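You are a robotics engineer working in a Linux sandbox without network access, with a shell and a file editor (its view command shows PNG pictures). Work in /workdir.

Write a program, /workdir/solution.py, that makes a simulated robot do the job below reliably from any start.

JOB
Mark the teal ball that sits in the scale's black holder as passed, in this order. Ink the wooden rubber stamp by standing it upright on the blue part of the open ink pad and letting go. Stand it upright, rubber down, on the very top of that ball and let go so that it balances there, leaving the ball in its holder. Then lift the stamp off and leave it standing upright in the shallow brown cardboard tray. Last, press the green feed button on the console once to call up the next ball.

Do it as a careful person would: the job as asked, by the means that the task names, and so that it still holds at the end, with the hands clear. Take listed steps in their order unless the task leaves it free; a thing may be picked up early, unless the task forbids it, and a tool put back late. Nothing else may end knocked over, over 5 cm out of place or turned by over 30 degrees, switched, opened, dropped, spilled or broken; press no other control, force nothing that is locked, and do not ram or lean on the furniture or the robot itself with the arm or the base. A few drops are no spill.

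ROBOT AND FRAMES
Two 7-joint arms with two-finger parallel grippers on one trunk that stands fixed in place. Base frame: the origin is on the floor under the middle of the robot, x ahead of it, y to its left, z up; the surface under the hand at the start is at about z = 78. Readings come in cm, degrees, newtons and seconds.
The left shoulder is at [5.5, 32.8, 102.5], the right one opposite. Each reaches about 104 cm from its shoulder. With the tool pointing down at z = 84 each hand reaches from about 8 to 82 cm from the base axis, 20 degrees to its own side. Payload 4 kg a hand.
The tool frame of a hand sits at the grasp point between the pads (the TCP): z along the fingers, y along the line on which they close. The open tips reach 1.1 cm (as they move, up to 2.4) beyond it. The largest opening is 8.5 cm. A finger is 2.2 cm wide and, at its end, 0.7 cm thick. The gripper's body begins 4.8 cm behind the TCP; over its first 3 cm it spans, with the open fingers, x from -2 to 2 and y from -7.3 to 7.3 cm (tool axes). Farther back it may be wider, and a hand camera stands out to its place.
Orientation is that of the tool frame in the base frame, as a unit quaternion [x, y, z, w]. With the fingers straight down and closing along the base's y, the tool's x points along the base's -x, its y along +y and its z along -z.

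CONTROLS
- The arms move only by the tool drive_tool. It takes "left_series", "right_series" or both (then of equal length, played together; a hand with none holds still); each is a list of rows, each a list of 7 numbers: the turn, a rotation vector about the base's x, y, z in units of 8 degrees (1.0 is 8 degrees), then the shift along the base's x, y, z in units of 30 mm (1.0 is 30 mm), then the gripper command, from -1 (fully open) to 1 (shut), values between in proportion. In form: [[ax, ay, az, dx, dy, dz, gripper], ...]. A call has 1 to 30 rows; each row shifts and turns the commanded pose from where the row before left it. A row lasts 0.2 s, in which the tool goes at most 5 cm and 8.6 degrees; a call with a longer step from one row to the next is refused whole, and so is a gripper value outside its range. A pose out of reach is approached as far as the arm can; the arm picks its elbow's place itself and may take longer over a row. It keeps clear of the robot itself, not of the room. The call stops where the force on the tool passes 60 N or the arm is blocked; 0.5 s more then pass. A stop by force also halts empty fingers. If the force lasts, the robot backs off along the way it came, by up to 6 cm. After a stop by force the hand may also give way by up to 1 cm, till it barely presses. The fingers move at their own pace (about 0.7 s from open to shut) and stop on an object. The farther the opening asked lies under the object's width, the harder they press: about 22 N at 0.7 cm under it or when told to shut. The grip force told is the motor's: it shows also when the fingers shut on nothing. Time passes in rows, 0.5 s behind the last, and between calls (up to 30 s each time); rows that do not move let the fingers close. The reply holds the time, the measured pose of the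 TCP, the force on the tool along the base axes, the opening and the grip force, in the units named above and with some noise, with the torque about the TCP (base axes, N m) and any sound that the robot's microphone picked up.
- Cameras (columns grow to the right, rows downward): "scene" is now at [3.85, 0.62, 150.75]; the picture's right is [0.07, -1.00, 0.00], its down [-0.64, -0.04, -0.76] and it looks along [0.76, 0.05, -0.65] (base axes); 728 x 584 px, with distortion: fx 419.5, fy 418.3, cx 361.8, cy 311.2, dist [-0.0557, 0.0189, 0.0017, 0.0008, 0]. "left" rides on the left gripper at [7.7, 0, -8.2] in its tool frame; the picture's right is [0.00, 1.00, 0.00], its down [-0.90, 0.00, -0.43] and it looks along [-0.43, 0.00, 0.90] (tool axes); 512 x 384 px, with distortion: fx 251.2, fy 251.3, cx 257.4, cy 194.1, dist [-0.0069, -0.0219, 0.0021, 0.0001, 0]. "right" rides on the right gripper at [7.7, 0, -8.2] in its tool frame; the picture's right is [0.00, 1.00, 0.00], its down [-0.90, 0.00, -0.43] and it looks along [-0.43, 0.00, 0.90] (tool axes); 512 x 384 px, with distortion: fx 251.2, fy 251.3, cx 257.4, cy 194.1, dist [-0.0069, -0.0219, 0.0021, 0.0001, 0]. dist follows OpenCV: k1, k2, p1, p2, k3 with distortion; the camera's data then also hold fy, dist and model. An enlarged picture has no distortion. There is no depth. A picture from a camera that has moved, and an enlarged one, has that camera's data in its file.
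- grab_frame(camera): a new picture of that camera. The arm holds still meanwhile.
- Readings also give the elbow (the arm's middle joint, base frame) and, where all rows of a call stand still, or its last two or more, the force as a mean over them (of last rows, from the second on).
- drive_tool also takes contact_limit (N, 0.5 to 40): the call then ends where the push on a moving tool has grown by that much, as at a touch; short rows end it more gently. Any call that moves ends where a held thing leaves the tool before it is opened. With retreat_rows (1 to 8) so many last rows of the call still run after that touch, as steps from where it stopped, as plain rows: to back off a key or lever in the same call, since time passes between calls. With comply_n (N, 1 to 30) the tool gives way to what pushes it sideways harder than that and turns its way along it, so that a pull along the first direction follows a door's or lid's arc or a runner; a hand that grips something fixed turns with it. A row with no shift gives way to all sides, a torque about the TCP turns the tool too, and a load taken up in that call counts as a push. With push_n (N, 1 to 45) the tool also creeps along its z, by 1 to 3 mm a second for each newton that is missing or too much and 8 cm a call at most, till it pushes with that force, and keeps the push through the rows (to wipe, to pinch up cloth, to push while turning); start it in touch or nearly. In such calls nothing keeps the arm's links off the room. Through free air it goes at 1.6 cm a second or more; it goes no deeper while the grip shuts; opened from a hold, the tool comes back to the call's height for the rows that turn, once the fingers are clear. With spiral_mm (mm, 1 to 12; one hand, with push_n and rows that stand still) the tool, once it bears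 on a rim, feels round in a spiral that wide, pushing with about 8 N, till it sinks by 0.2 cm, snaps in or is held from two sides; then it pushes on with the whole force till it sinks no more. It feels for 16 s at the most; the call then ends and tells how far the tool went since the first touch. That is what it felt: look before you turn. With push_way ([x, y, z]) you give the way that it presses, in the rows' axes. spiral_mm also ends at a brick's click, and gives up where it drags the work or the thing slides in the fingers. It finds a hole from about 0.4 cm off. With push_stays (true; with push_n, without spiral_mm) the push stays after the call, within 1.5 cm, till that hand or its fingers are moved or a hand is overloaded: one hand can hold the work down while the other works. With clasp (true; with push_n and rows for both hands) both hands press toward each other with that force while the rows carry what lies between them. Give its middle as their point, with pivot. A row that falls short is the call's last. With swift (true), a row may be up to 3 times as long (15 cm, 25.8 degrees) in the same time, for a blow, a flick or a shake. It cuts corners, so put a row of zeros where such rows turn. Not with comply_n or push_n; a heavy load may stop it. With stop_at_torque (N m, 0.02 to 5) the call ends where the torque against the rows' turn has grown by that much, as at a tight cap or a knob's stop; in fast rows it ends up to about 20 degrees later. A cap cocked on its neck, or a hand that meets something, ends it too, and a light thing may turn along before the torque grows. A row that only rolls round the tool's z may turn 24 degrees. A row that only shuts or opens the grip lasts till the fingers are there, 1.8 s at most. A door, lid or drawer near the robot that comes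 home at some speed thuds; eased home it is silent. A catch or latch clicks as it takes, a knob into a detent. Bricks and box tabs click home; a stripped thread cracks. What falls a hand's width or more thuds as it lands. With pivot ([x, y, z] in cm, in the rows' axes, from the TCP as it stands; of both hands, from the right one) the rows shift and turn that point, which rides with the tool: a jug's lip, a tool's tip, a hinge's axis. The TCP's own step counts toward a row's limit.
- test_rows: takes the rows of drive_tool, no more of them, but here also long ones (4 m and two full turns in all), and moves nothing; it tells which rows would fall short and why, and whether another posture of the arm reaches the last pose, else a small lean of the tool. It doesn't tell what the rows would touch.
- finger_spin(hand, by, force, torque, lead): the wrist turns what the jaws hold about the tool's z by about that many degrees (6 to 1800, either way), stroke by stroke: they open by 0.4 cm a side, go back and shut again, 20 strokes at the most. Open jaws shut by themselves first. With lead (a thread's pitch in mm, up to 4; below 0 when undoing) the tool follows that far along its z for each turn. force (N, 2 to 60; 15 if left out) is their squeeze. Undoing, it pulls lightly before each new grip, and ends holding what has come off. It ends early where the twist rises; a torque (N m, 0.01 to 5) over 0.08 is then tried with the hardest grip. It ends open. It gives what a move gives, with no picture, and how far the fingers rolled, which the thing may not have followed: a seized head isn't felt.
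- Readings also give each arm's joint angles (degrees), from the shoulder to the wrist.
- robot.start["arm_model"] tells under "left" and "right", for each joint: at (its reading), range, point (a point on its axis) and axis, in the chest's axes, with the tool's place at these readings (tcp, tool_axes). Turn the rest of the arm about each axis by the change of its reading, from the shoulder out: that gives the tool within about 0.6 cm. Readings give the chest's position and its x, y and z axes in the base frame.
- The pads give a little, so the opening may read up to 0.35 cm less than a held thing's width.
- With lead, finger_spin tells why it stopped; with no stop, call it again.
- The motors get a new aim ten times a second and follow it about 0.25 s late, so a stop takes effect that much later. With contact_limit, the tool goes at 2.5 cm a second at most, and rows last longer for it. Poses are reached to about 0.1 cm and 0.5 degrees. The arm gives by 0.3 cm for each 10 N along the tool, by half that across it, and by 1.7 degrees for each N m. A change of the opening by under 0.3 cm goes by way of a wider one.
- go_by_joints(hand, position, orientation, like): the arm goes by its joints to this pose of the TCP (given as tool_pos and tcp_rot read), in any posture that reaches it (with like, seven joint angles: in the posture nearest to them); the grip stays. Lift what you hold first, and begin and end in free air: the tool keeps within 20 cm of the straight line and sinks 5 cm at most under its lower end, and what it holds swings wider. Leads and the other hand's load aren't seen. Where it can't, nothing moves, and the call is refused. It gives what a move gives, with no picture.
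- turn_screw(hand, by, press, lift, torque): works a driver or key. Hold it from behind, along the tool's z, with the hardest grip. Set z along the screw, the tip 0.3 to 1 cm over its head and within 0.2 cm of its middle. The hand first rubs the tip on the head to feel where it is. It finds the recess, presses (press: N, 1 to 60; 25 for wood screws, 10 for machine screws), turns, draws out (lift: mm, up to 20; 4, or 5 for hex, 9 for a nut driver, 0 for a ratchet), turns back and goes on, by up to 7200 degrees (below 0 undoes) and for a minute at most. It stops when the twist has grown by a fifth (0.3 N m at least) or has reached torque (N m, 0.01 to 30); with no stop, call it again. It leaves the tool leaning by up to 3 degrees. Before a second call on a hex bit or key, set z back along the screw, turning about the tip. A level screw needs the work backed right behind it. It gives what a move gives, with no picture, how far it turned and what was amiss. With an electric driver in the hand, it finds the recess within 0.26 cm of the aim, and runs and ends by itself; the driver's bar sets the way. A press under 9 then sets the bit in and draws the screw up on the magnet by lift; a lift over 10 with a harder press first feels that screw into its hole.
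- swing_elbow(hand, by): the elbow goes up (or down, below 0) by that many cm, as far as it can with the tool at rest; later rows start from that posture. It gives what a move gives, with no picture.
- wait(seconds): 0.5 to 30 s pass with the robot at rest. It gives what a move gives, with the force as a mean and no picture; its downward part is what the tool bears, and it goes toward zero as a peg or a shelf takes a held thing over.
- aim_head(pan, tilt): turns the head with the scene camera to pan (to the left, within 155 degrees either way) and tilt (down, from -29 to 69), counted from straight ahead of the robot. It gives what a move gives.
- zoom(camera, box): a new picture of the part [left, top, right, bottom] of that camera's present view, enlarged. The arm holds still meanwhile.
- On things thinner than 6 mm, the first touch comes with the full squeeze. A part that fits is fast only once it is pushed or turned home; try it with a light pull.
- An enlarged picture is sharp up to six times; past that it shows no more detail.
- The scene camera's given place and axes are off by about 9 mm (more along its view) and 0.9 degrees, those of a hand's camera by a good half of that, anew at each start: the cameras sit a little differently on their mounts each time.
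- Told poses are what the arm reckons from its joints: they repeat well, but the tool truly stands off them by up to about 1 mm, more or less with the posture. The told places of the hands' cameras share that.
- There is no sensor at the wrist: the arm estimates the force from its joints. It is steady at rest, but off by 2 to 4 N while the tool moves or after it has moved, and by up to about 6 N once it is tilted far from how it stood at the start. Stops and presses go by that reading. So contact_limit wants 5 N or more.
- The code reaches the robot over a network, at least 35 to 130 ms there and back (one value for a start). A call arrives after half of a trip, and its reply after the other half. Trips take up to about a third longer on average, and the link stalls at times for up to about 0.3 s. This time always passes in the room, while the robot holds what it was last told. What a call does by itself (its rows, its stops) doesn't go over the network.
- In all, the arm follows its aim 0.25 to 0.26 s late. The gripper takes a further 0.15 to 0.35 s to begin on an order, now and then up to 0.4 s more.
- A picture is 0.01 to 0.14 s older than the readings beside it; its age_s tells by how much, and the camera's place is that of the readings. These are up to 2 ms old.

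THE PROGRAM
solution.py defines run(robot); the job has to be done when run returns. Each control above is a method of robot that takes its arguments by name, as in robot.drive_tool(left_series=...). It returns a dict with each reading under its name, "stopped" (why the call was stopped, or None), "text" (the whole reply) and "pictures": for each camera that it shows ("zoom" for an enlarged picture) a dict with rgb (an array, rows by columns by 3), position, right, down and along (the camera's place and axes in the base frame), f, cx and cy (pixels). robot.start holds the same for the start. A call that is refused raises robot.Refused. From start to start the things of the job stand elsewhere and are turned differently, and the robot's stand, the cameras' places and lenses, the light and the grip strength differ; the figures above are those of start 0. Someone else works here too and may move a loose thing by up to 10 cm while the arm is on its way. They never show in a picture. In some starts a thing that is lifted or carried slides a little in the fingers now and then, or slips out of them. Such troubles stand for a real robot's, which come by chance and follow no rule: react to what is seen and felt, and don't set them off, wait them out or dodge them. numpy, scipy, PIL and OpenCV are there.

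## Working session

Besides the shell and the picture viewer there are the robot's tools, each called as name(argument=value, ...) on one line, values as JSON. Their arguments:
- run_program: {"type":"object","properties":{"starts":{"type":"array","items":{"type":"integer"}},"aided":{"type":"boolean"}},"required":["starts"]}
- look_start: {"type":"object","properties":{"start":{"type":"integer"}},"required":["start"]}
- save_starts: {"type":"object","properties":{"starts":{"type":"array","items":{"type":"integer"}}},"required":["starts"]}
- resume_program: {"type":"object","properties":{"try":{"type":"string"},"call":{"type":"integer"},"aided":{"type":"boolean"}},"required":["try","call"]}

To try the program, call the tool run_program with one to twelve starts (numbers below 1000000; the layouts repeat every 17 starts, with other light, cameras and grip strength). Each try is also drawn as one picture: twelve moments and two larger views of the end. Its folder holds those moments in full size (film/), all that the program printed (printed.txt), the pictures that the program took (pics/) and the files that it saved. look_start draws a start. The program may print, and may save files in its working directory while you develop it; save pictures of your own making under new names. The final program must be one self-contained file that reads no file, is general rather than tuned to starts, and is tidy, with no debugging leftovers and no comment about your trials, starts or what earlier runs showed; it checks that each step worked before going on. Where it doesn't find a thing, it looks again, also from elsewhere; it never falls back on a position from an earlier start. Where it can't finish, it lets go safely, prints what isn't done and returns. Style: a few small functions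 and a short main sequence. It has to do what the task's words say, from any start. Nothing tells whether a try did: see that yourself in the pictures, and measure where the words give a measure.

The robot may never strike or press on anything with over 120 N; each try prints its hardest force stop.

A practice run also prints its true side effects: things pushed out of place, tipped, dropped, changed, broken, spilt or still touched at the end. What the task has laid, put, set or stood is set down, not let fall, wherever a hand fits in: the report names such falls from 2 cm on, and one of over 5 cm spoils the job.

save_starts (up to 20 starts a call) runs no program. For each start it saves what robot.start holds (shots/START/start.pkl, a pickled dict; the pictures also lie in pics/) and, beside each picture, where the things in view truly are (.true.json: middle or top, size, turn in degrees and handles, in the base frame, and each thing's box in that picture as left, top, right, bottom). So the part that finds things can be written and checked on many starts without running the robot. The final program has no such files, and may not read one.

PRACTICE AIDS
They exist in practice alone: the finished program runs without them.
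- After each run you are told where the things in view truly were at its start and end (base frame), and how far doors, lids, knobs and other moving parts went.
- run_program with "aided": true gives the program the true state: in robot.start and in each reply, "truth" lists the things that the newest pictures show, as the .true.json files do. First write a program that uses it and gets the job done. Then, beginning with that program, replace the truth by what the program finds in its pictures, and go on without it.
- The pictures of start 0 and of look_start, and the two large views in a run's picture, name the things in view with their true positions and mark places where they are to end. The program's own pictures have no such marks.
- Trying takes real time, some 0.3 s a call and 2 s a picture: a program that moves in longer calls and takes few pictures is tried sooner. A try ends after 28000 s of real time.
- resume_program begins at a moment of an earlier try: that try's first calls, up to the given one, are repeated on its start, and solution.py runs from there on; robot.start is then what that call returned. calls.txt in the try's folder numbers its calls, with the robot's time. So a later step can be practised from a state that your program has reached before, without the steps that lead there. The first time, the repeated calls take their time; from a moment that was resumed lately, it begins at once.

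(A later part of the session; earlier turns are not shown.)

View /workdir/dev/a.png

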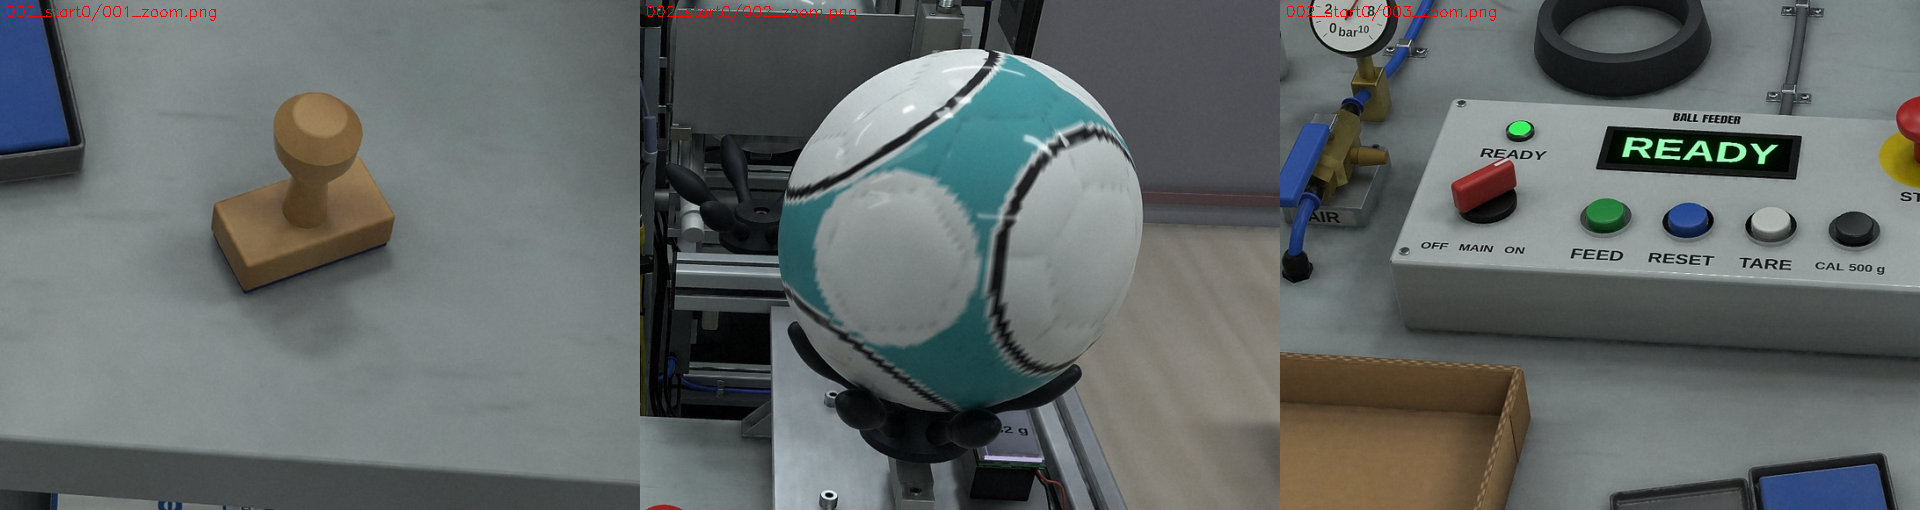

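View /workdir/dev/b.png

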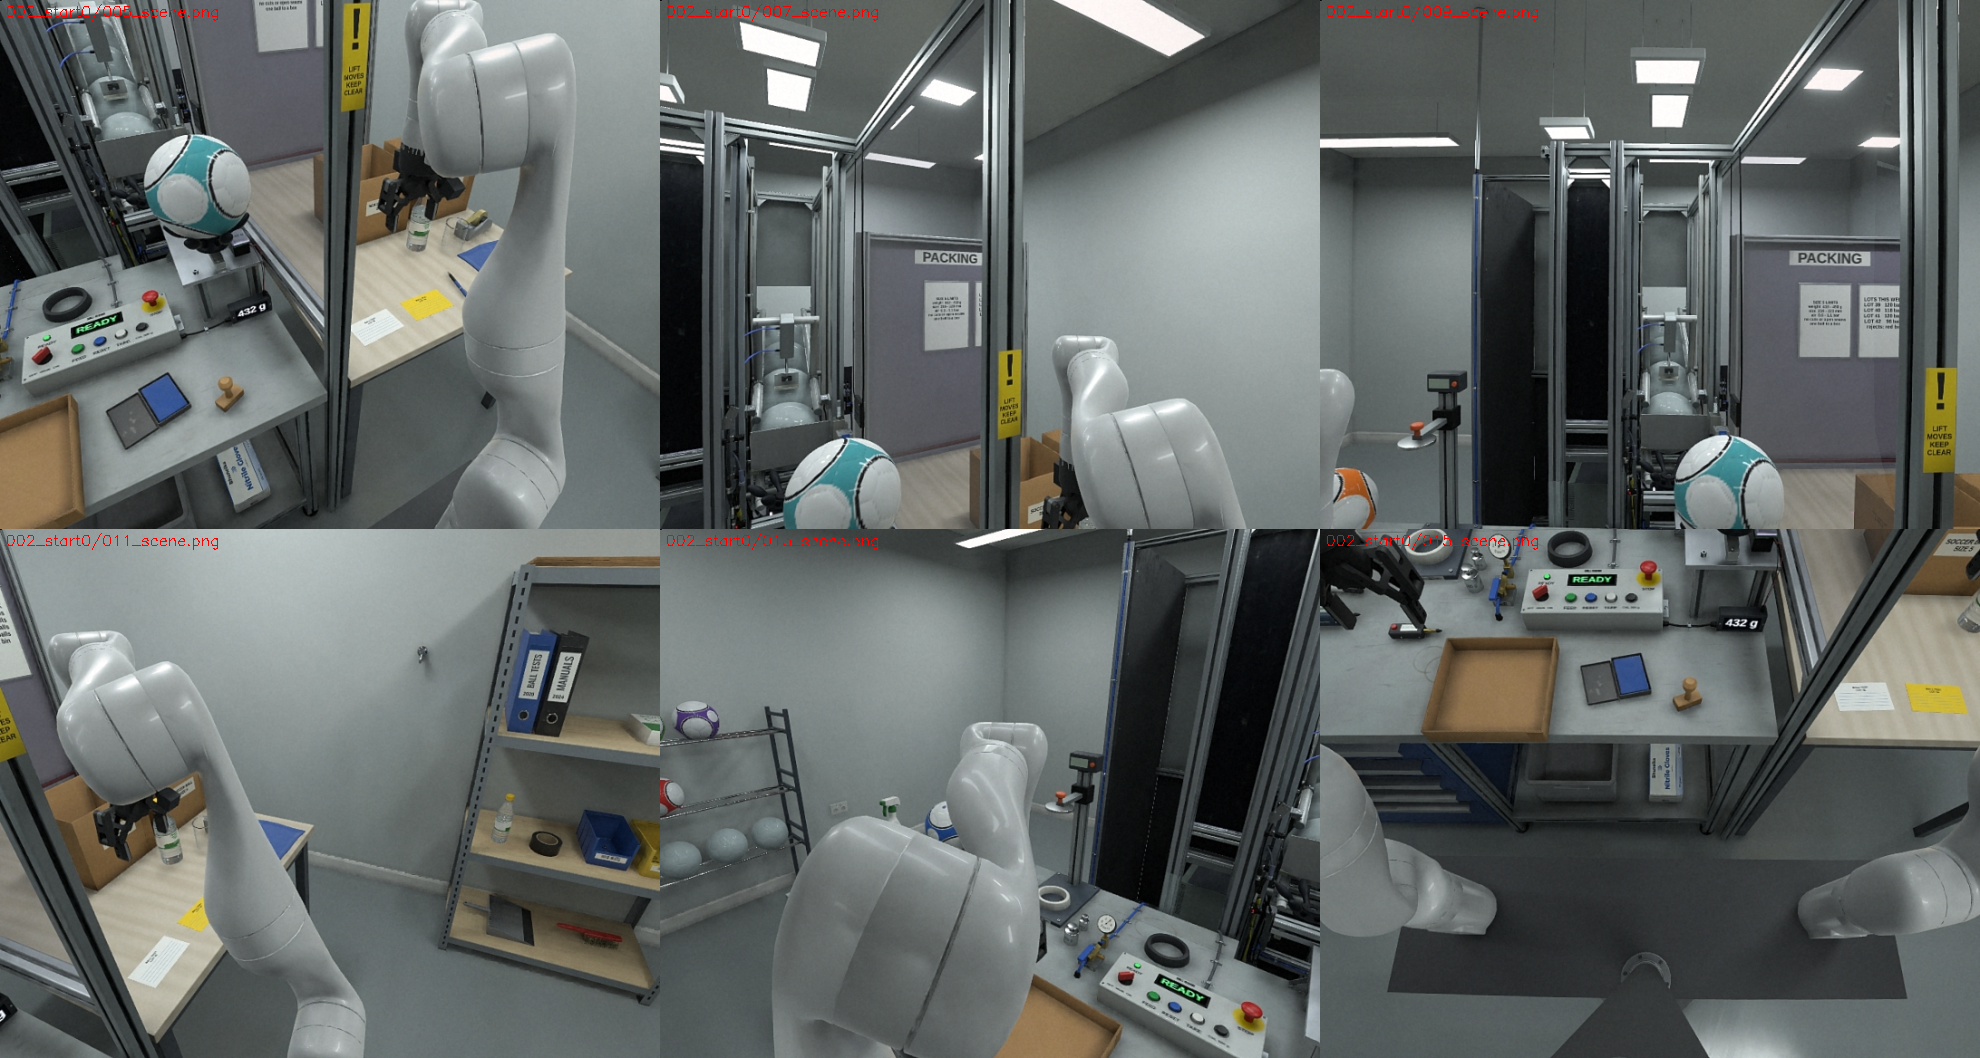

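View /workdir/runs/002_start0/film.png

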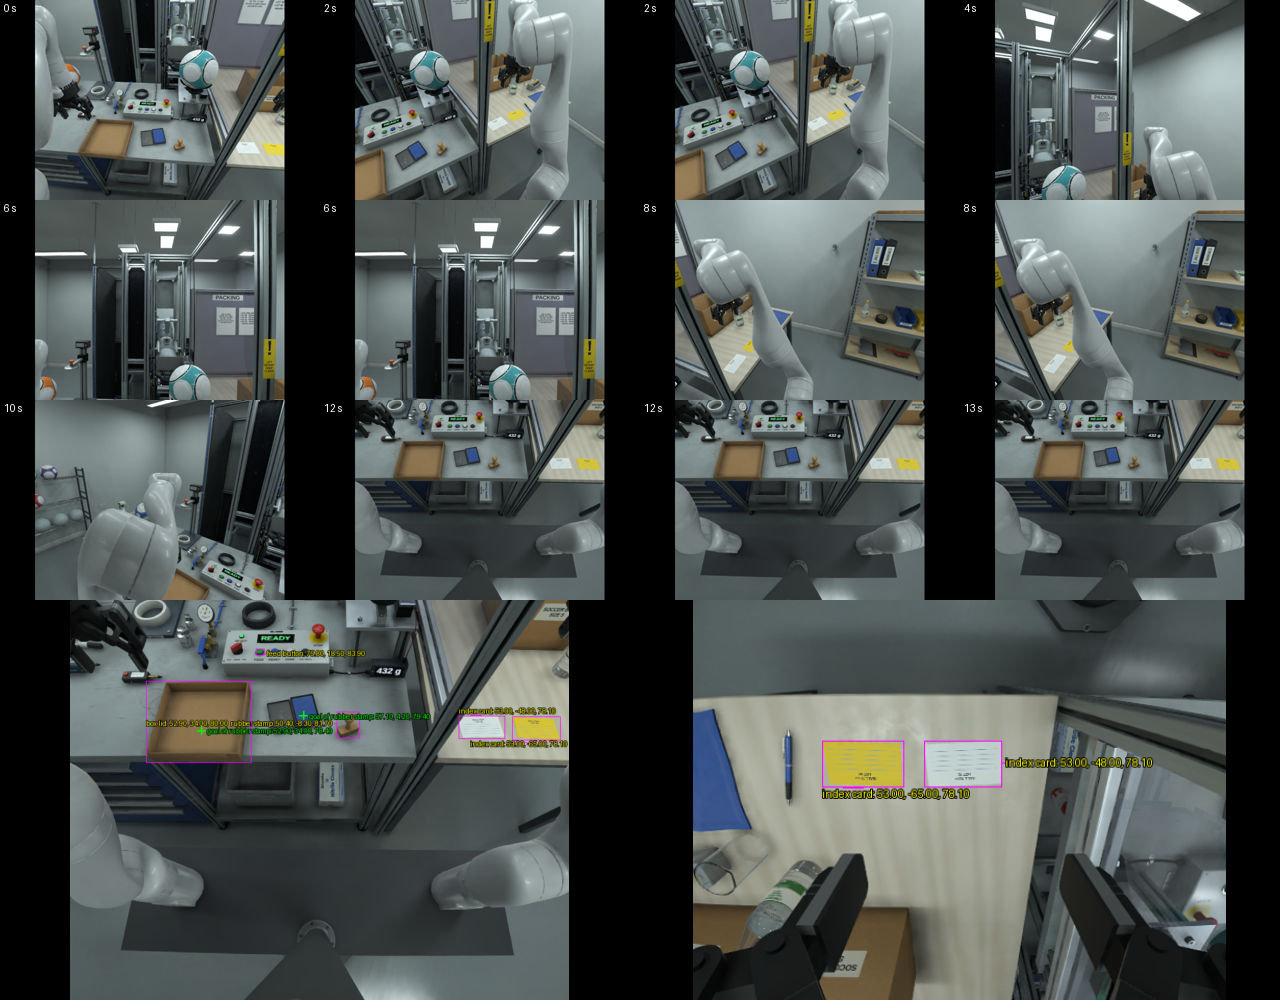

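```bash
cd /workdir; cat > dev/common.py <<'E'
import json,cv2,numpy as np,pickle
np.set_printoptions(precision=2,suppress=True,linewidth=160)
def load(path):
    path=path.replace('.png','')
    p=json.load(open(path+'.json'))
    p={k:(np.array(v,float) if isinstance(v,list) else v) for k,v in p.items()}
    p['rgb']=cv2.imread(path+'.png')[:,:,::-1].copy()
    return p
def K(p): return np.array([[p['f'],0,p['cx']],[0,p.get('fy',p['f']),p['cy']],[0,0,1.]])
def Rm(p): return np.array([p['right'],p['down'],p['along']]).T
def ray(p,u):
    n=cv2.undistortPoints(np.array(u,float).reshape(-1,1,2),K(p),np.array(p.get('dist',np.zeros(5)),float)).reshape(-1,2)
    d=np.c_[n,np.ones(len(n))]@Rm(p).T
    return d/np.linalg.norm(d,axis=1)[:,None]
def onz(p,u,z):
    d=ray(p,u);return p['position']+d*((z-p['position'][2])/d[:,2])[:,None]
def proj(p,X):
    X=(np.array(X,float).reshape(-1,3)-p['position'])@Rm(p)
    return cv2.projectPoints(X,np.zeros(3),np.zeros(3),K(p),np.array(p.get('dist',np.zeros(5)),float))[0].reshape(-1,2)
E
python3 - <<'E'
import cv2,numpy as np
a=cv2.imread('runs/002_start0/pics/015_scene.png')[0:380,380:728]
b=cv2.imread('runs/002_start0/pics/005_scene.png')[204:584,200:548]
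c=cv2.imread('runs/002_start0/pics/001_zoom.png')[80:360,220:480]
cv2.imwrite('dev/a.png',cv2.resize(np.hstack([a,b]),None,fx=2.5,fy=2.5,interpolation=cv2.INTER_CUBIC))
cv2.imwrite('dev/b.png',cv2.resize(c,None,fx=3,fy=3,interpolation=cv2.INTER_CUBIC))
E
```

```text
(no output)
```

View /workdir/dev/a.png

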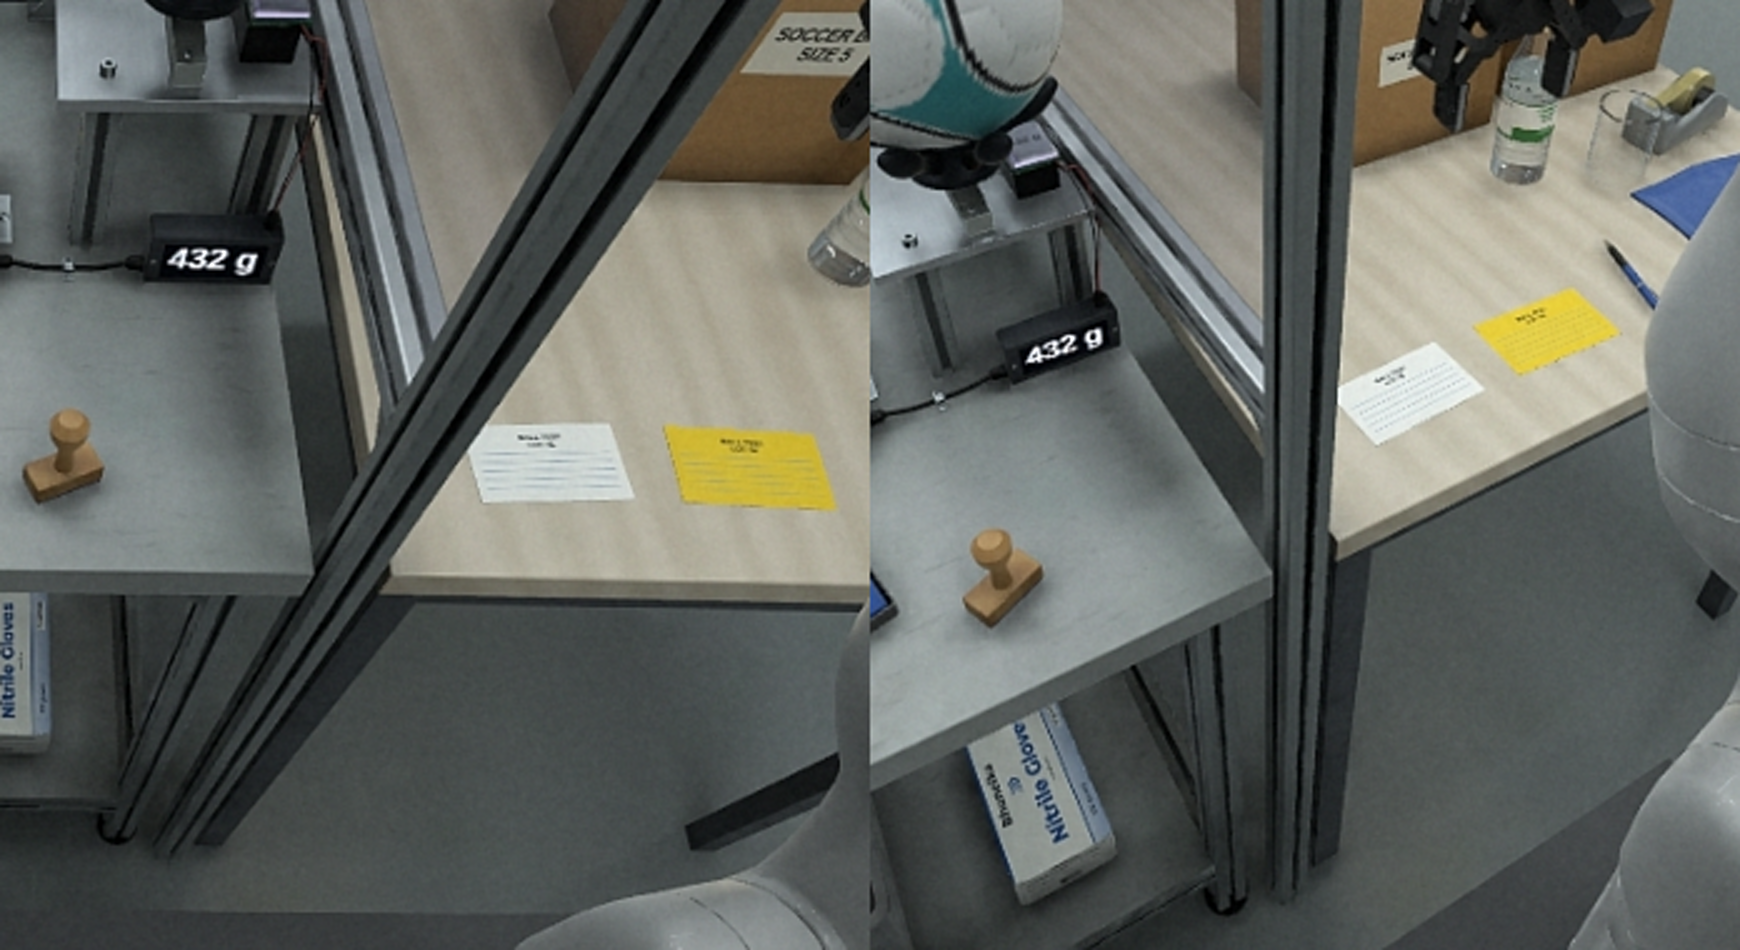

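View /workdir/dev/b.png

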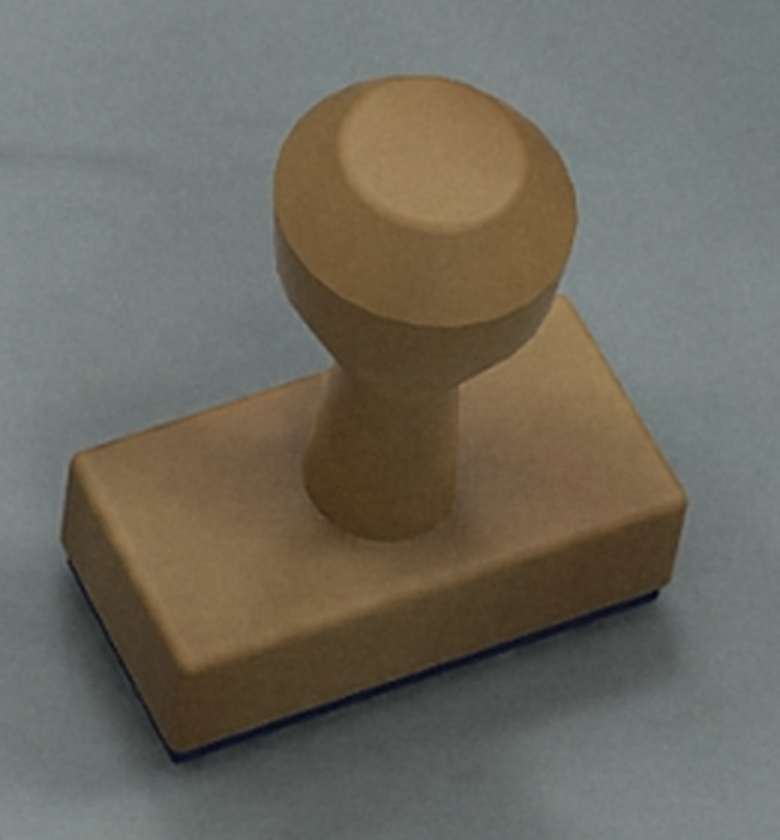

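```bash
cd /workdir; cat > dev/meas.py <<'E'
from common import *
p=load('../runs/002_start0/pics/015_scene');q=load('../runs/002_start0/pics/005_scene')
A=lambda u:np.array(u)/2.5+[380,0]
B=lambda u:(np.array(u)-[870,0])/2.5+[200,204]
print('table corner',onz(p,A([312,575]),78),onz(q,B([1270,570]),78))
print('post foot',onz(p,A([[155,848],[172,860],[195,860]]),0),onz(q,B([[1272,897],[1297,902],[1312,895]]),0))
for u in ([1262,100],[1290,100],[1357,100],[1265,500],[1335,500]):
    d=ray(q,B(u))[0];print(q['position'],np.degrees(np.arctan2(d[1],d[0])))
print('display',onz(p,A([[145,283],[272,283]]),78),'plate',onz(p,A([[58,100],[315,103]]),96))
print(onz(p,A([[268,290]]),78))
# post in right hand camera
r=load('../runs/002_start0/pics/000_right')
for u in ([500,125],[500,165],[420,105],[420,130]):
    d=ray(r,u)[0];print(r['position'],np.degrees(np.arctan2(d[1],d[0])))
E
cd dev; python3 meas.py
```

```text
table corner [[ 43.9  -27.41  78.  ]] [[ 45.04 -28.7   78.  ]]
post foot [[ 46.3  -29.36   0.  ]
 [ 44.47 -31.72   0.  ]
 [ 44.47 -35.09   0.  ]] [[ 46.64 -29.62   0.  ]
 [ 44.48 -32.16   0.  ]
 [ 44.23 -34.31   0.  ]]
[  2.62  -4.73 150.78] -29.111616063228954
[  2.62  -4.73 150.78] -30.875099714721134
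[  2.62  -4.73 150.78] -35.08175533570222
[  2.62  -4.73 150.78] -29.062961605924944
[  2.62  -4.73 150.78] -35.203208627549884
display [[ 73.87 -16.66  78.  ]
 [ 74.04 -27.89  78.  ]] plate [[ 72.43  -7.35  96.  ]
 [ 72.42 -25.85  96.  ]]
[[ 73.2  -27.43  78.  ]]
[ 39.59 -48.58 121.19] 80.33103402016802
[ 39.59 -48.58 121.19] 72.18276386755394
[ 39.59 -48.58 121.19] 80.90291927118462
[ 39.59 -48.58 121.19] 73.26653742112404
```

```bash
cd /workdir/dev; cat > kin.py <<'E'
from common import *
from scipy.spatial.transform import Rotation as Rot
from scipy.optimize import least_squares
class Arm:
    def __init__(s,start,hand):
        m=start['arm_model'][hand];o=np.array(start['chest position'])
        s.at=np.array(m['at']);s.P=np.array(m['point'])+o;s.A=np.array(m['axis']);s.A/=np.linalg.norm(s.A,axis=1)[:,None]
        s.tcp=np.array(m['tcp'])+o;s.R=Rot.from_matrix(np.array(m['tool_axes']).T).as_matrix();s.rng=np.array(m['range'])
    def fk(s,q):
        R=np.eye(3);t=np.zeros(3);pts=[]
        Rs=Rot.from_rotvec(s.A*np.radians(np.array(q)-s.at)[:,None]).as_matrix()
        for p,r in zip(s.P,Rs):
            pts.append(R@p+t);t=t+R@(p-r@p);R=R@r
        return R@s.tcp+t,R@s.R,np.array(pts)
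    def ik(s,p,R,q0,w=0.01):
        q0=np.clip(q0,s.rng[:,0]+1,s.rng[:,1]-1)
        def res(q):
            P,RR,pts=s.fk(q)
            return np.r_[P-p,30*Rot.from_matrix(RR@R.T).as_rotvec(),w*(q-q0)]
        r=least_squares(res,q0,bounds=s.rng.T)
        return r.x,np.linalg.norm(r.fun[:6])
def ori(h,p,roll=0):
    h,p=np.radians([h,p])
    z=np.array([np.cos(p)*np.cos(h),np.cos(p)*np.sin(h),-np.sin(p)])
    y=np.array([np.sin(h),-np.cos(h),0]);return np.c_[np.cross(y,z),y,z]@Rot.from_euler('z',roll,degrees=True).as_matrix()
def spheres(arm,q):
    P,R,pts=arm.fk(q);S=[]
    for a,b,r in((pts[1],pts[3],5.2),(pts[3],pts[5],4.8),(pts[5],pts[6],4.6),(pts[6],P-7*R[:,2],4.2)):
        for t in np.linspace(0,1,9):S.append([*(a+t*(b-a)),r])
    S.append([*pts[3],7.5]);S.append([*pts[5],6.5])
    for l,r in(([7.7,0,-9],3),([0,5.3,-6],2.2),([0,-5.3,-6],2.2),([0,4.6,0],1.5),([0,-4.6,0],1.5),([5.5,3,-16],2.5),([5.5,-3,-16],2.5)):S.append([*(P+R@l),r])
    return np.array(S)
def clear(arm,q,ball):
    S=spheres(arm,q);c,r=S[:,:3],S[:,3]
    px,py=ball[0]-35.5,ball[1]-15
    dpost=np.hypot(np.maximum(abs(c[:,0]-px)-2,0),np.maximum(abs(c[:,1]-py)-2,0))-r
    dpane=np.hypot(np.maximum(px-c[:,0],0),c[:,1]-py)-r
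    dball=np.linalg.norm(c-ball,axis=1)-11-r
    dmast=np.hypot(c[:,0]+2,c[:,1])-3-r
    dhead=np.linalg.norm(c-[0,0,150],axis=1)-8-r
    return np.array([min(dpost.min(),dpane.min()),dball.min(),dmast.min(),dhead.min()])
def truth(s):
    T={}
    for t in json.load(open(f'/workdir/shots/{s}/pics/000_scene.true.json'))['things']:T.setdefault(t['name'],t)
    return T
def start(s):return pickle.load(open(f'/workdir/shots/{s}/start.pkl','rb'))
if __name__=='__main__':
    print(ori(180,90))
    for s in (0,1,6,11,15,3):
        d=start(s);a=Arm(d,'right');T=truth(s);ball=np.array(T['soccer ball']['centre'])
        q=np.array(d['right_joint angles']);print(s,'start',q,clear(a,q,ball))
        q=np.array([-50,20,0,110,60,50,-60.])
        def az(p):return np.degrees(np.arctan2(p[1]+33,p[0]-6))
        st=np.array(T['rubber stamp']['centre'])+[0,0,2.3];pad=np.array(T['ink pad']['top'])+[0,0,6];tray=np.array(T['box lid']['top'])+[0,0,6];bt=np.array(T['feed button']['handles'][0])
        for n,p,h,pi in(('stamp',st,-40,60),('pad',pad,-40,60),('pad',pad,50,60),('pad',pad,-100,60),('pad25',pad,az(pad)-40,25),('ball',ball+[0,0,19],az(ball)-30,25),('tray',tray,az(tray)-30,25),('button',bt,az(bt)-10,50)):
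            w=p-31*ori(h,pi)[:,2]
            best=None
            for j5 in(-90,90):
                q0=np.array([-az(w),25,0,110,j5,50,-j5/1.5]);q,e=a.ik(p,ori(h,pi),q0)
                print('   ',n,round(h),q.round(0),'%.2f'%e,clear(a,q,ball).round(0),a.fk(q)[2][3].round(0))
E
python3 kin.py | head -70
```

```text
[[-1.  0. -0.]
 [ 0.  1.  0.]
 [ 0.  0. -1.]]
0 start [  11.5   21.2   50.9   71.5  -16.3   94.6 -143.9] [ 4.48 29.17 26.33 22.9 ]
    stamp -40 [  35.   42.  -17.   99. -126.  -55.   53.] 0.05 [11. 20. 24. 22.] [ 29. -17. 134.]
    stamp -40 [  30.   44.  -27.   99.   60.   60. -130.] 0.03 [ 8. 19. 25. 25.] [ 31. -19. 133.]
    pad -40 [  41.   55.  -20.   65. -130.  -72.   66.] 0.07 [14. 19. 23. 26.] [ 32. -11. 127.]
    pad -40 [  38.   57.  -27.   65.   55.   75. -116.] 0.04 [12. 19. 23. 28.] [ 34. -12. 126.]
    pad 50 [ 39.  40.  12.  98. -51.  22.  62.] 0.04 [13. 16. 23. 20.] [ 27. -16. 135.]
    pad 50 [  1.  52. -52.  96.  68.  30. -36.] 0.03 [-4. 16. 26. 39.] [ 39. -33. 129.]
    pad -100 [  44.   81.  -28.    4. -134. -117.   40.] 1.72 [17. 19. 22. 39.] [ 36.  -5. 109.]
    pad -100 [  44.   81.  -26.    4.   45.  117. -140.] 1.73 [17. 19. 22. 39.] [ 36.  -5. 109.]
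    pad25 -4 [ 57.  53.  -4. 105. -74. -60.  24.] 0.05 [23. 25. 17. 18.] [ 25.  -5. 128.]
    pad25 -4 [  36.   61.  -36.  104.  116.   83. -146.] 0.04 [12. 25. 22. 31.] [ 36. -12. 123.]
    ball -18 [  21.   33.  -17.   45. -118.  -62.  122.] 0.11 [ 7.  7. 26. 24.] [ 28. -26. 138.]
    ball -18 [ 17.  34. -26.  44.  68.  65. -59.] 0.05 [ 6.  7. 26. 25.] [ 29. -27. 137.]
    tray 25 [ 66.  65.  -5.  73. -70. -44.  47.] 0.04 [26. 43. 13. 21.] [ 22.   1. 121.]
    tray 25 [ 58.  67. -22.  73. -62. -54.  52.] 0.13 [23. 37. 17. 26.] [ 27.  -1. 119.]
    button 26 [ 54.  70.  45.  49. -51.  35.  10.] 0.08 [22. 17. 18. 29.] [ 30.  -1. 117.]
    button 26 [ 27.  70. -38.  47.  67.  40. -46.] 0.06 [ 7. 17. 25. 39.] [ 41. -15. 117.]
1 start [ 30.   17.4  24.5  71.5  -7.1  92.6 173.1] [ 0.17  7.94 22.85 17.58]
    stamp -40 [104.  63.  86. 124. -53.  46. -33.] 0.08 [11. 20. -7. 14.] [ -2.   4. 121.]
    stamp -40 [  32.   35.  -32.  122.   63.   56. -149.] 0.05 [ 3. 20. 19. 21.] [ 27. -21. 137.]
    pad -40 [  48.   48.  -23.   83. -131.  -70.   49.] 0.06 [12. 21. 20. 19.] [ 27. -10. 131.]
    pad -40 [  45.   50.  -30.   82.   54.   74. -133.] 0.03 [10. 21. 22. 22.] [ 29. -11. 130.]
    pad 50 [ 21.  35. -30. 116. -98. -13. 110.] 0.12 [-1. 19. 26. 24.] [ 28. -25. 137.]
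    pad 50 [ 12.  40. -45. 115.  87.  23. -72.] 0.01 [-6. 19. 26. 30.] [ 32. -28. 135.]
    pad -100 [  45.   64.  -22.   46. -150. -101.   18.] 0.10 [11. 21. 21. 29.] [ 33.  -7. 121.]
    pad -100 [  45.   64.  -21.   46.   29.  101. -162.] 0.06 [11. 21. 21. 29.] [ 33.  -7. 121.]
    pad25 5 [ -63.  -85. -100.  120. -116.   15.   27.] 0.04 [22. 27. -4. 32.] [-14.   4. 105.]
    pad25 5 [ -65.  -78. -108.  120.   30.   -7. -115.] 0.06 [22. 27. -4. 26.] [-13.   4. 111.]
    ball -16 [  19.   19.  -21.   68. -115.  -60.  111.] 0.07 [ 4.  7. 25. 20.] [ 19. -29. 142.]
    ball -16 [ 13.  20. -31.  68.  69.  63. -70.] 0.03 [ 3.  7. 26. 22.] [ 20. -31. 142.]
    tray 24 [ 62.  58. -14.  96. -58. -57.  32.] 0.05 [16. 32. 15. 19.] [ 23.  -2. 125.]
    tray 24 [ 67.  57.  -6.  96. -59. -53.  28.] 0.12 [17. 35. 12. 17.] [ 21.  -1. 125.]
    button 31 [  32.   58.  -25.   72. -109.  -27.  114.] 0.09 [ 6. 15. 25. 31.] [ 36. -15. 125.]
    button 31 [ 27.  60. -35.  71.  80.  33. -68.] 0.02 [ 4. 13. 25. 34.] [ 39. -17. 124.]
6 start [ -1.   18.5 -21.7  70.2   6.8  92.5 160.5] [ 0.85  7.19 26.28 24.07]
    stamp -40 [111.  67.  86. 114. -48.  56. -49.] 0.07 [21. 26. -5. 17.] [ -7.   4. 118.]
    stamp -40 [  41.   40.  -33.  112.   57.   63. -151.] 0.05 [12. 26. 16. 19.] [ 26. -16. 135.]
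    pad -40 [  41.   41.  -21.   98. -128.  -61.   48.] 0.05 [13. 18. 22. 19.] [ 27. -15. 134.]
    pad -40 [  36.   43.  -30.   97.   57.   65. -135.] 0.03 [11. 18. 24. 22.] [ 29. -17. 133.]
    pad 50 [ 15.  29. -20. 124. -65.   0.  85.] 0.04 [ 2. 16. 26. 24.] [ 26. -28. 139.]
    pad 50 [ -0.  35. -42. 123.  92.  12. -69.] 0.02 [-5. 16. 26. 31.] [ 30. -34. 137.]
    pad -100 [  38.   55.  -19.   66. -151.  -90.   20.] 0.07 [12. 18. 23. 27.] [ 34. -13. 127.]
    pad -100 [  38.   55.  -18.   66.   28.   90. -159.] 0.04 [12. 18. 23. 27.] [ 33. -12. 127.]
    pad25 -4 [ 60.  50. -12. 129. -73. -73.   5.] 0.07 [18. 24. 10. 15.] [ 22.  -5. 129.]
    pad25 -4 [ -68.  -79. -107.  127.   28.  -10. -115.] 0.06 [22. 24. -5. 26.] [-11.   5. 110.]
    ball -20 [  16.   17.  -20.   70. -116.  -60.  111.] 0.07 [ 7.  7. 26. 20.] [ 18. -30. 143.]
    ball -20 [ 10.  18. -29.  70.  67.  62. -70.] 0.02 [ 6.  7. 26. 22.] [ 19. -31. 143.]
    tray 31 [ -74.  -97.  -86.   78. -101.   27.    4.] 0.05 [22. 49. -4. 38.] [-7.  7. 97.]
    tray 31 [ 64.  65. -20.  79. -61. -55.  47.] 0.13 [19. 34. 14. 22.] [ 23.   1. 121.]
    button 28 [  30.   53.  -21.   80. -105.  -23.  105.] 0.08 [ 9. 16. 25. 29.] [ 35. -17. 128.]
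    button 28 [ 24.  56. -34.  80.  85.  31. -77.] 0.01 [ 7. 15. 26. 34.] [ 38. -20. 126.]
11 start [  11.5   21.1   50.9   71.5  -16.3   94.6 -143.9] [ 4.52 29.2  26.3  22.85]
    stamp -40 [  25.   35.  -10.  113. -119.  -40.   56.] 0.04 [ 4. 18. 26. 23.] [ 28. -23. 137.]
    stamp -40 [  17.   36.  -22.  113.   66.   46. -128.] 0.03 [ 4. 18. 26. 27.] [ 30. -26. 136.]
    pad -40 [  34.   46.  -18.   87. -128.  -60.   62.] 0.05 [10. 15. 24. 24.] [ 31. -17. 132.]
    pad -40 [  29.   47.  -26.   86.   57.   64. -121.] 0.03 [ 7. 15. 25. 27.] [ 33. -18. 131.]
    pad 50 [ 22.  34.   2. 109. -57.  18.  81.] 0.02 [ 5. 14. 26. 24.] [ 28. -25. 137.]
    pad 50 [-13.  48. -54. 108.  70.  24. -33.] 0.04 [-3. 14. 26. 41.] [ 36. -41. 131.]
    pad -100 [  33.   64.  -18.   45. -147.  -98.   32.] 0.10 [10. 14. 24. 34.] [ 38. -13. 121.]
    pad -100 [  33.   64.  -19.   45.   34.   99. -148.] 0.06 [10. 14. 24. 34.] [ 38. -13. 121.]
    pad25 -11 [ 53.  51.  -4. 117. -73. -64.  15.] 0.06 [18. 22. 19. 19.] [ 26.  -7. 129.]
    pad25 -11 [  31.   58.  -36.  116.  114.   88. -156.] 0.05 [ 8. 22. 21. 32.] [ 37. -15. 125.]
    ball -18 [  21.   33.  -17.   45. -118.  -62.  122.] 0.11 [ 7.  7. 26. 24.] [ 28. -26. 138.]
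    ball -18 [ 17.  34. -26.  44.  68.  65. -59.] 0.05 [ 6.  7. 26. 25.] [ 29. -27. 137.]
    tray 24 [ 64.  62.  -8.  82. -65. -48.  41.] 0.05 [25. 42. 14. 20.] [ 23.  -0. 122.]
    tray 24 [ 60.  63. -15.  82. -62. -53.  43.] 0.13 [24. 39. 16. 22.] [ 25.  -1. 122.]
    button 26 [ 54.  70.  45.  49. -51.  35.  10.] 0.08 [22. 17. 18. 29.] [ 30.  -1. 117.]Exception ignored on flushing sys.stdout:
BrokenPipeError: [Errno 32] Broken pipe
```

```bash
cd /workdir; cat > solution.py <<'E'
import numpy as np, pickle
from scipy.spatial.transform import Rotation as Rot
np.set_printoptions(precision=2,suppress=True,linewidth=160)
SH=np.array([6,-33,102.5]);UP=np.array([0,0,1.])
def ori(h,p,roll=0):
    h,p=np.radians([h,p])
    z=np.array([np.cos(p)*np.cos(h),np.cos(p)*np.sin(h),-np.sin(p)])
    y=np.array([np.sin(h),-np.cos(h),0]);return Rot.from_matrix(np.c_[np.cross(y,z),y,z])*Rot.from_euler('z',roll,degrees=True)
def az(p):return np.degrees(np.arctan2(p[1]+33,p[0]-6))
class H:
    def __init__(s,robot,side):
        s.r=robot;s.side=side;s.last=robot.start;s.g=-1;s.log=[]
    @property
    def p(s):return np.array(s.last[s.side+'_tool_pos'])
    @property
    def R(s):return Rot.from_quat(s.last[s.side+'_tcp_rot'])
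    def note(s,r,tag):
        s.last=r;d=s.side
        print(tag,r['time'],s.p,np.array(r[d+'_joint angles']).round(0),'el',np.array(r[d+'_elbow']).round(0),'F',r[d+'_wrist_force'],'w',r[d+'_width'],r[d+'_grip_force'],r['stopped'] or '',[ (k,v) for k,v in r.items() if 'sound' in k or 'short' in k or 'heard' in k])
        s.log.append((tag,r[d+'_joint angles']))
    def move(s,p=None,R=None,step=3.,tag='move',**kw):
        d=(s.p if p is None else np.array(p))-s.p
        w=np.zeros(3) if R is None else (R*s.R.inv()).as_rotvec(degrees=True)
        n=int(max(1,np.ceil(max(np.linalg.norm(d)/step,np.linalg.norm(w)/6))))
        rows=[[*(w/n/8),*(d/n/3),s.g]]*n
        for i in range(0,n,30): s.note(s.r.drive_tool(**{s.side+'_series':[list(map(float,x)) for x in rows[i:i+30]]},**kw),tag)
    def grip(s,g):
        s.g=g;s.note(s.r.drive_tool(**{s.side+'_series':[[0,0,0,0,0,0,g]]*2}),'grip')
    def joints(s,p,R,like):
        s.note(s.r.go_by_joints(hand=s.side,position=list(map(float,p)),orientation=list(map(float,R.as_quat())),like=list(map(float,like))),'joints')
    def pic(s,cam=None):
        r=s.r.grab_frame(camera=cam or s.side)
        for t in r['truth']:
            if t['name']=='rubber stamp':print('   stamp',t)
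def run(robot):
    T={}
    for t in robot.start['truth']:T.setdefault(t['name'],t)
    ball=np.array(T['soccer ball']['centre']);st=np.array(T['rubber stamp']['centre'])+[0,0,2.4];pad=np.array(T['ink pad']['top'])+[0,0,6.1]
    tray=np.array(T['box lid']['top'])+[0,0,6.1];bt=np.array(T['feed button']['handles'][0])
    L=H(robot,'left');h=H(robot,'right')
    try:
        L.move([22,68,118],tag='park')
        if h.p[1]<ball[1]-15:
            h.move([ball[0]-35.5-18,h.p[1],113]);h.move([h.p[0],-18,113])
        h.move([38,-10,115])
        h.joints([42,-8,115],ori(0,75),[40,20,0,70,0,80,-20])
        for hd,p,roll,dist in((-20,25,0,38),(-55,25,30,36),(-25,50,-25,34),(-30,10,0,30)):
            R=ori(hd,p,roll)
            view=R.apply([-0.43+0.9*.17,0,0.9+.43*.17]);view/=np.linalg.norm(view)
            h.move(ball-dist*view-R.apply([7.7,0,-8.2]),R,tag='cal');h.pic()
        h.move([45,-3,115],ori(0,75))
        R=Rot.from_euler('x',-12,degrees=True)*ori(90,90)
        h.move(st+[0,3,14],R,tag='over');h.pic()
        h.move(st+[0,0,5]);h.pic()
        h.move(st,step=1);h.pic();h.grip(1);h.move(st+[0,0,6],step=1);h.pic()
        turn=(T['ink pad']['yaw']-T['rubber stamp']['yaw']+110)%180-110
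        h.move(pad+[0,0,5],Rot.from_euler('z',turn,degrees=True)*R);h.pic()
        h.move(pad+[0,0,.5],step=1);h.move(pad-[0,0,.5],step=.08,contact_limit=6);h.pic();h.grip(-1);h.pic()
        h.move(pad+[0,0,14],step=2)
        R=ori(az(pad)-40,25)
        h.joints(pad+[0,0,14]-4*R.apply(UP),R,[60,50,0,110,-74,-60,24]);h.pic()
        h.move(pad-5*R.apply(UP),step=2);h.pic()
        h.move(pad,step=1);h.pic();h.grip(1);h.pic();h.move(pad+[0,0,8],step=1);h.pic()
        R=ori(az(ball)-32,25);fw=R.apply(UP)*[1,1,0];fw/=np.linalg.norm(fw)
        top=ball+[0,0,17.1]
        h.move(top-22*fw+[0,0,3],R);h.pic()
        h.move(top+[0,0,2.5],step=2);h.pic();h.pic('scene')
        h.move(top+[0,0,.5],step=.5);h.move(top-[0,0,.5],step=.06,contact_limit=5);h.pic()
        h.grip(-1);h.pic()
        h.move(top-7*R.apply(UP),step=1);h.pic();h.pic('scene')
        h.move(top,step=1);h.pic();h.grip(1);h.move(top+[0,0,3],step=1);h.pic()
        h.move(top-22*fw+[0,0,3],R)
        R=ori(az(tray)-30,25)
        h.move(tray+[0,0,20]-10*R.apply(UP),R);h.pic()
        h.move(tray+[0,0,5]);h.pic()
        h.move(tray+[0,0,.5],step=1);h.move(tray-[0,0,.5],step=.08,contact_limit=6);h.grip(-1);h.pic()
        h.move(tray-5*R.apply(UP),step=1);h.move(h.p+[0,0,12]);h.pic()
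        R=ori(az(bt)-35,45)
        h.move(bt+[0,0,14]-4*R.apply(UP),R);h.pic();h.grip(1)
        tip=R.apply([-1.1,0,2.4])
        h.move(bt-tip+[0,0,2]);h.pic()
        h.move(bt-tip-[0,0,1],step=.08,contact_limit=12);print(h.last['text']);h.pic()
        h.move(bt-tip+[0,0,8]);print(h.last['text']);h.pic();h.pic('scene')
        print(robot.wait(seconds=5)['text']);h.pic('scene')
    finally:
        pickle.dump(h.log,open('log.pkl','wb'))
E
```

```text
(no output)
```

run_program(starts=[0], aided=true)

```text
start 0: the program ran to its end; ended at 145 s after 84 calls; force stops 0; side effects: none; picture: runs/003_start0/film.png
truly, at the start (base frame, cm): rubber stamp middle [50.4, -8.3, 81.7], turned 115.0 degrees; ink pad top [57.1, 4.2, 79.4], turned 13.0 degrees; soccer ball middle [79.8, -16.9, 113.0], turned -90.0 degrees; box lid top [52.9, 34.0, 78.4], turned -90.0 degrees; feed button middle [75.8, 18.5, 83.9], slid to -0.0 (shut 0.0, open 0.4); index card middle [53.0, -48.0, 78.1], turned -87.0 degrees; box lid middle [52.9, 34.0, 80.0], turned -90.0 degrees; index card middle [53.0, -65.0, 78.1], turned -92.0 degrees
truly, at the end (base frame, cm): rubber stamp middle [52.9, 34.2, 82.1], turned 44.0 degrees; ink pad top [57.2, 4.2, 79.4], turned 13.0 degrees; soccer ball middle [79.8, -16.9, 113.0], turned -90.0 degrees; box lid top [52.9, 34.0, 78.4], turned -90.0 degrees; feed button middle [75.8, 18.5, 83.9], slid to -0.0 (shut 0.0, open 0.4); reset button middle [75.8, 13.8, 83.9], slid to -0.0 (shut 0.0, open 0.4); main switch middle [76.6, 25.5, 84.5], turned to 90.0 degrees (shut 0.0, open 90.0); tare button middle [75.8, 9.1, 83.9], slid to -0.0 (shut 0.0, open 0.4); calibrate button middle [75.8, 4.4, 83.9], slid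 to -0.0 (shut 0.0, open 0.4); emergency stop middle [82.9, 0.5, 85.9], slid to 0.0 (shut 0.0, open 0.8); air valve lever middle [79.1, 37.0, 84.0], turned to 90.0 degrees (shut 0.0, open 90.0); ink pad middle [56.4, 7.7, 78.8], turned 13.0 degrees; ball stand middle [100.0, 22.0, 79.4], turned -90.0 degrees; box lid middle [52.9, 34.0, 80.0], turned -90.0 degrees; test weight middle [86.9, 45.5, 80.9], turned -90.0 degrees; scale ball holder middle [79.9, -16.9, 100.5], slid to 0.06 (shut -0.1, open 0.4)
truly, parts that move: feed button slides from 0 (shut) to 4 (open) mm: -0 at the start, -0 to 4 on the way, -0 at the end; scale ball holder slides from -1 (shut) to 4 (open) mm: 0.6 at the start, 0.6 to 0.7 on the way, 0.6 at the end; calibrate button slides from 0 (shut) to 4 (open) mm: -0 at the start, -0 to -0 on the way, -0 at the end; emergency stop slides from 0 (shut) to 8 (open) mm: 0 at the start, 0 to 0 on the way, 0 at the end; tare button slides from 0 (shut) to 4 (open) mm: -0 at the start, -0 to -0 on the way, -0 at the end; reset button slides from 0 (shut) to 4 (open) mm: -0 at the start, -0 to -0 on the way, -0 at the end; main switch turns from 0 (shut) to 90 (open) degrees: 90 at the start, 90 to 90 on the way, 90 at the end; air valve lever turns from 0 (shut) to 90 (open) degrees: 90 at the start, 90 to 90 on the way, 90 at the end
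t joints allow a turn about the tool's z of: [300.0, -70.0]
chest position: [-0.02, -0.04, 102.5]
chest axes: [[1.0, 0.0, 0.0002], [0.0, 1.0, 0.0001], [-0.0002, -0.0001, 1.0]]
head pan, tilt: [3.8, 40.2]
heard: click, thud
   stamp {'name': 'rubber stamp', 'centre': [52.9, 34.2, 82.1], 'size': [5.8, 3.0, 7.4], 'yaw': 44.0, 'tilt': 0, 'foot_top_z': [78.4, 85.8]}
move 138.4 [75.03 18.36 94.28] [  43.   66.  -17.   32. -124.  -58.  115.] el [ 34.  -7. 120.] F [-0.4, 0.8, 2.7] w 0.0 18.3  []
time: 138.4
left_tool_pos: [22.03, 68.07, 118.01]
left_tcp_rot: [0.001, 1.0, 0.0, 0.001]
left_wrist_force: [-1.3, -1.1, 1.6]
left_torque: [0.29, -0.36, -0.09]
left_width: 8.52
left_grip_force: 0.0
left_joint angles: [-108.3, 20.0, -66.0, 69.0, 18.5, 101.9, -132.3]
left_elbow: [0.83, 45.8, 142.22]
right_tool_pos: [75.03, 18.36, 94.28]
right_tcp_rot: [0.924, 0.007, 0.383, -0.005]
right_wrist_force: [-0.4, 0.8, 2.7]
right_torque: [0.33, 0.29, 0.14]
right_width: 0.0
right_grip_force: 18.3
right_joint angles: [43.1, 66.2, -17.2, 31.7, -124.0, -58.3, 114.8]
right_elbow: [34.42, -7.12, 119.61]
right joints allow a turn about the tool's z of: [300.0, -60.0]
chest position: [-0.0, -0.03, 102.5]
chest axes: [[1.0, 0.0, 0.0], [0.0, 1.0, 0.0], [0.0, 0.0, 1.0]]
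head pan, tilt: [3.8, 40.2]
   stamp {'name': 'rubber stamp', 'centre': [52.9, 34.2, 82.1], 'size': [5.8, 3.0, 7.4], 'yaw': 44.0, 'tilt': 0, 'foot_top_z': [78.4, 85.8]}
   stamp {'name': 'rubber stamp', 'centre': [52.9, 34.2, 82.1], 'size': [5.8, 3.0, 7.4], 'yaw': 44.0, 'tilt': 0, 'foot_top_z': [78.4, 85.8]}
time: 144.4
left_tool_pos: [22.03, 68.07, 118.01]
left_tcp_rot: [0.001, 1.0, 0.0, 0.001]
left_wrist_force: [-0.8, -0.7, 1.3]
left_mean force: [-1.11, -0.92, 1.47]
left_torque: [0.29, -0.31, -0.1]
left_width: 8.52
left_grip_force: 0.2
left_joint angles: [-108.3, 20.0, -66.0, 69.0, 18.5, 101.9, -132.3]
left_elbow: [0.83, 45.8, 142.22]
right_tool_pos: [75.01, 18.38, 94.26]
right_tcp_rot: [0.924, 0.007, 0.383, -0.005]
right_wrist_force: [0.0, 1.0, 2.9]
right_mean force: [-0.28, 1.02, 3.05]
right_torque: [0.31, 0.33, 0.14]
right_width: 0.0
right_grip_force: 17.7
right_joint angles: [43.1, 66.2, -17.2, 31.7, -124.0, -58.3, 114.8]
right_elbow: [34.42, -7.12, 119.61]
chest position: [-0.0, -0.03, 102.5]
chest axes: [[1.0, 0.0, 0.0], [0.0, 1.0, 0.0], [0.0, 0.0, 1.0]]
head pan, tilt: [3.8, 40.2]
   stamp {'name': 'rubber stamp', 'centre': [52.9, 34.2, 82.1], 'size': [5.8, 3.0, 7.4], 'yaw': 44.0, 'tilt': 0, 'foot_top_z': [78.4, 85.8]}
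```

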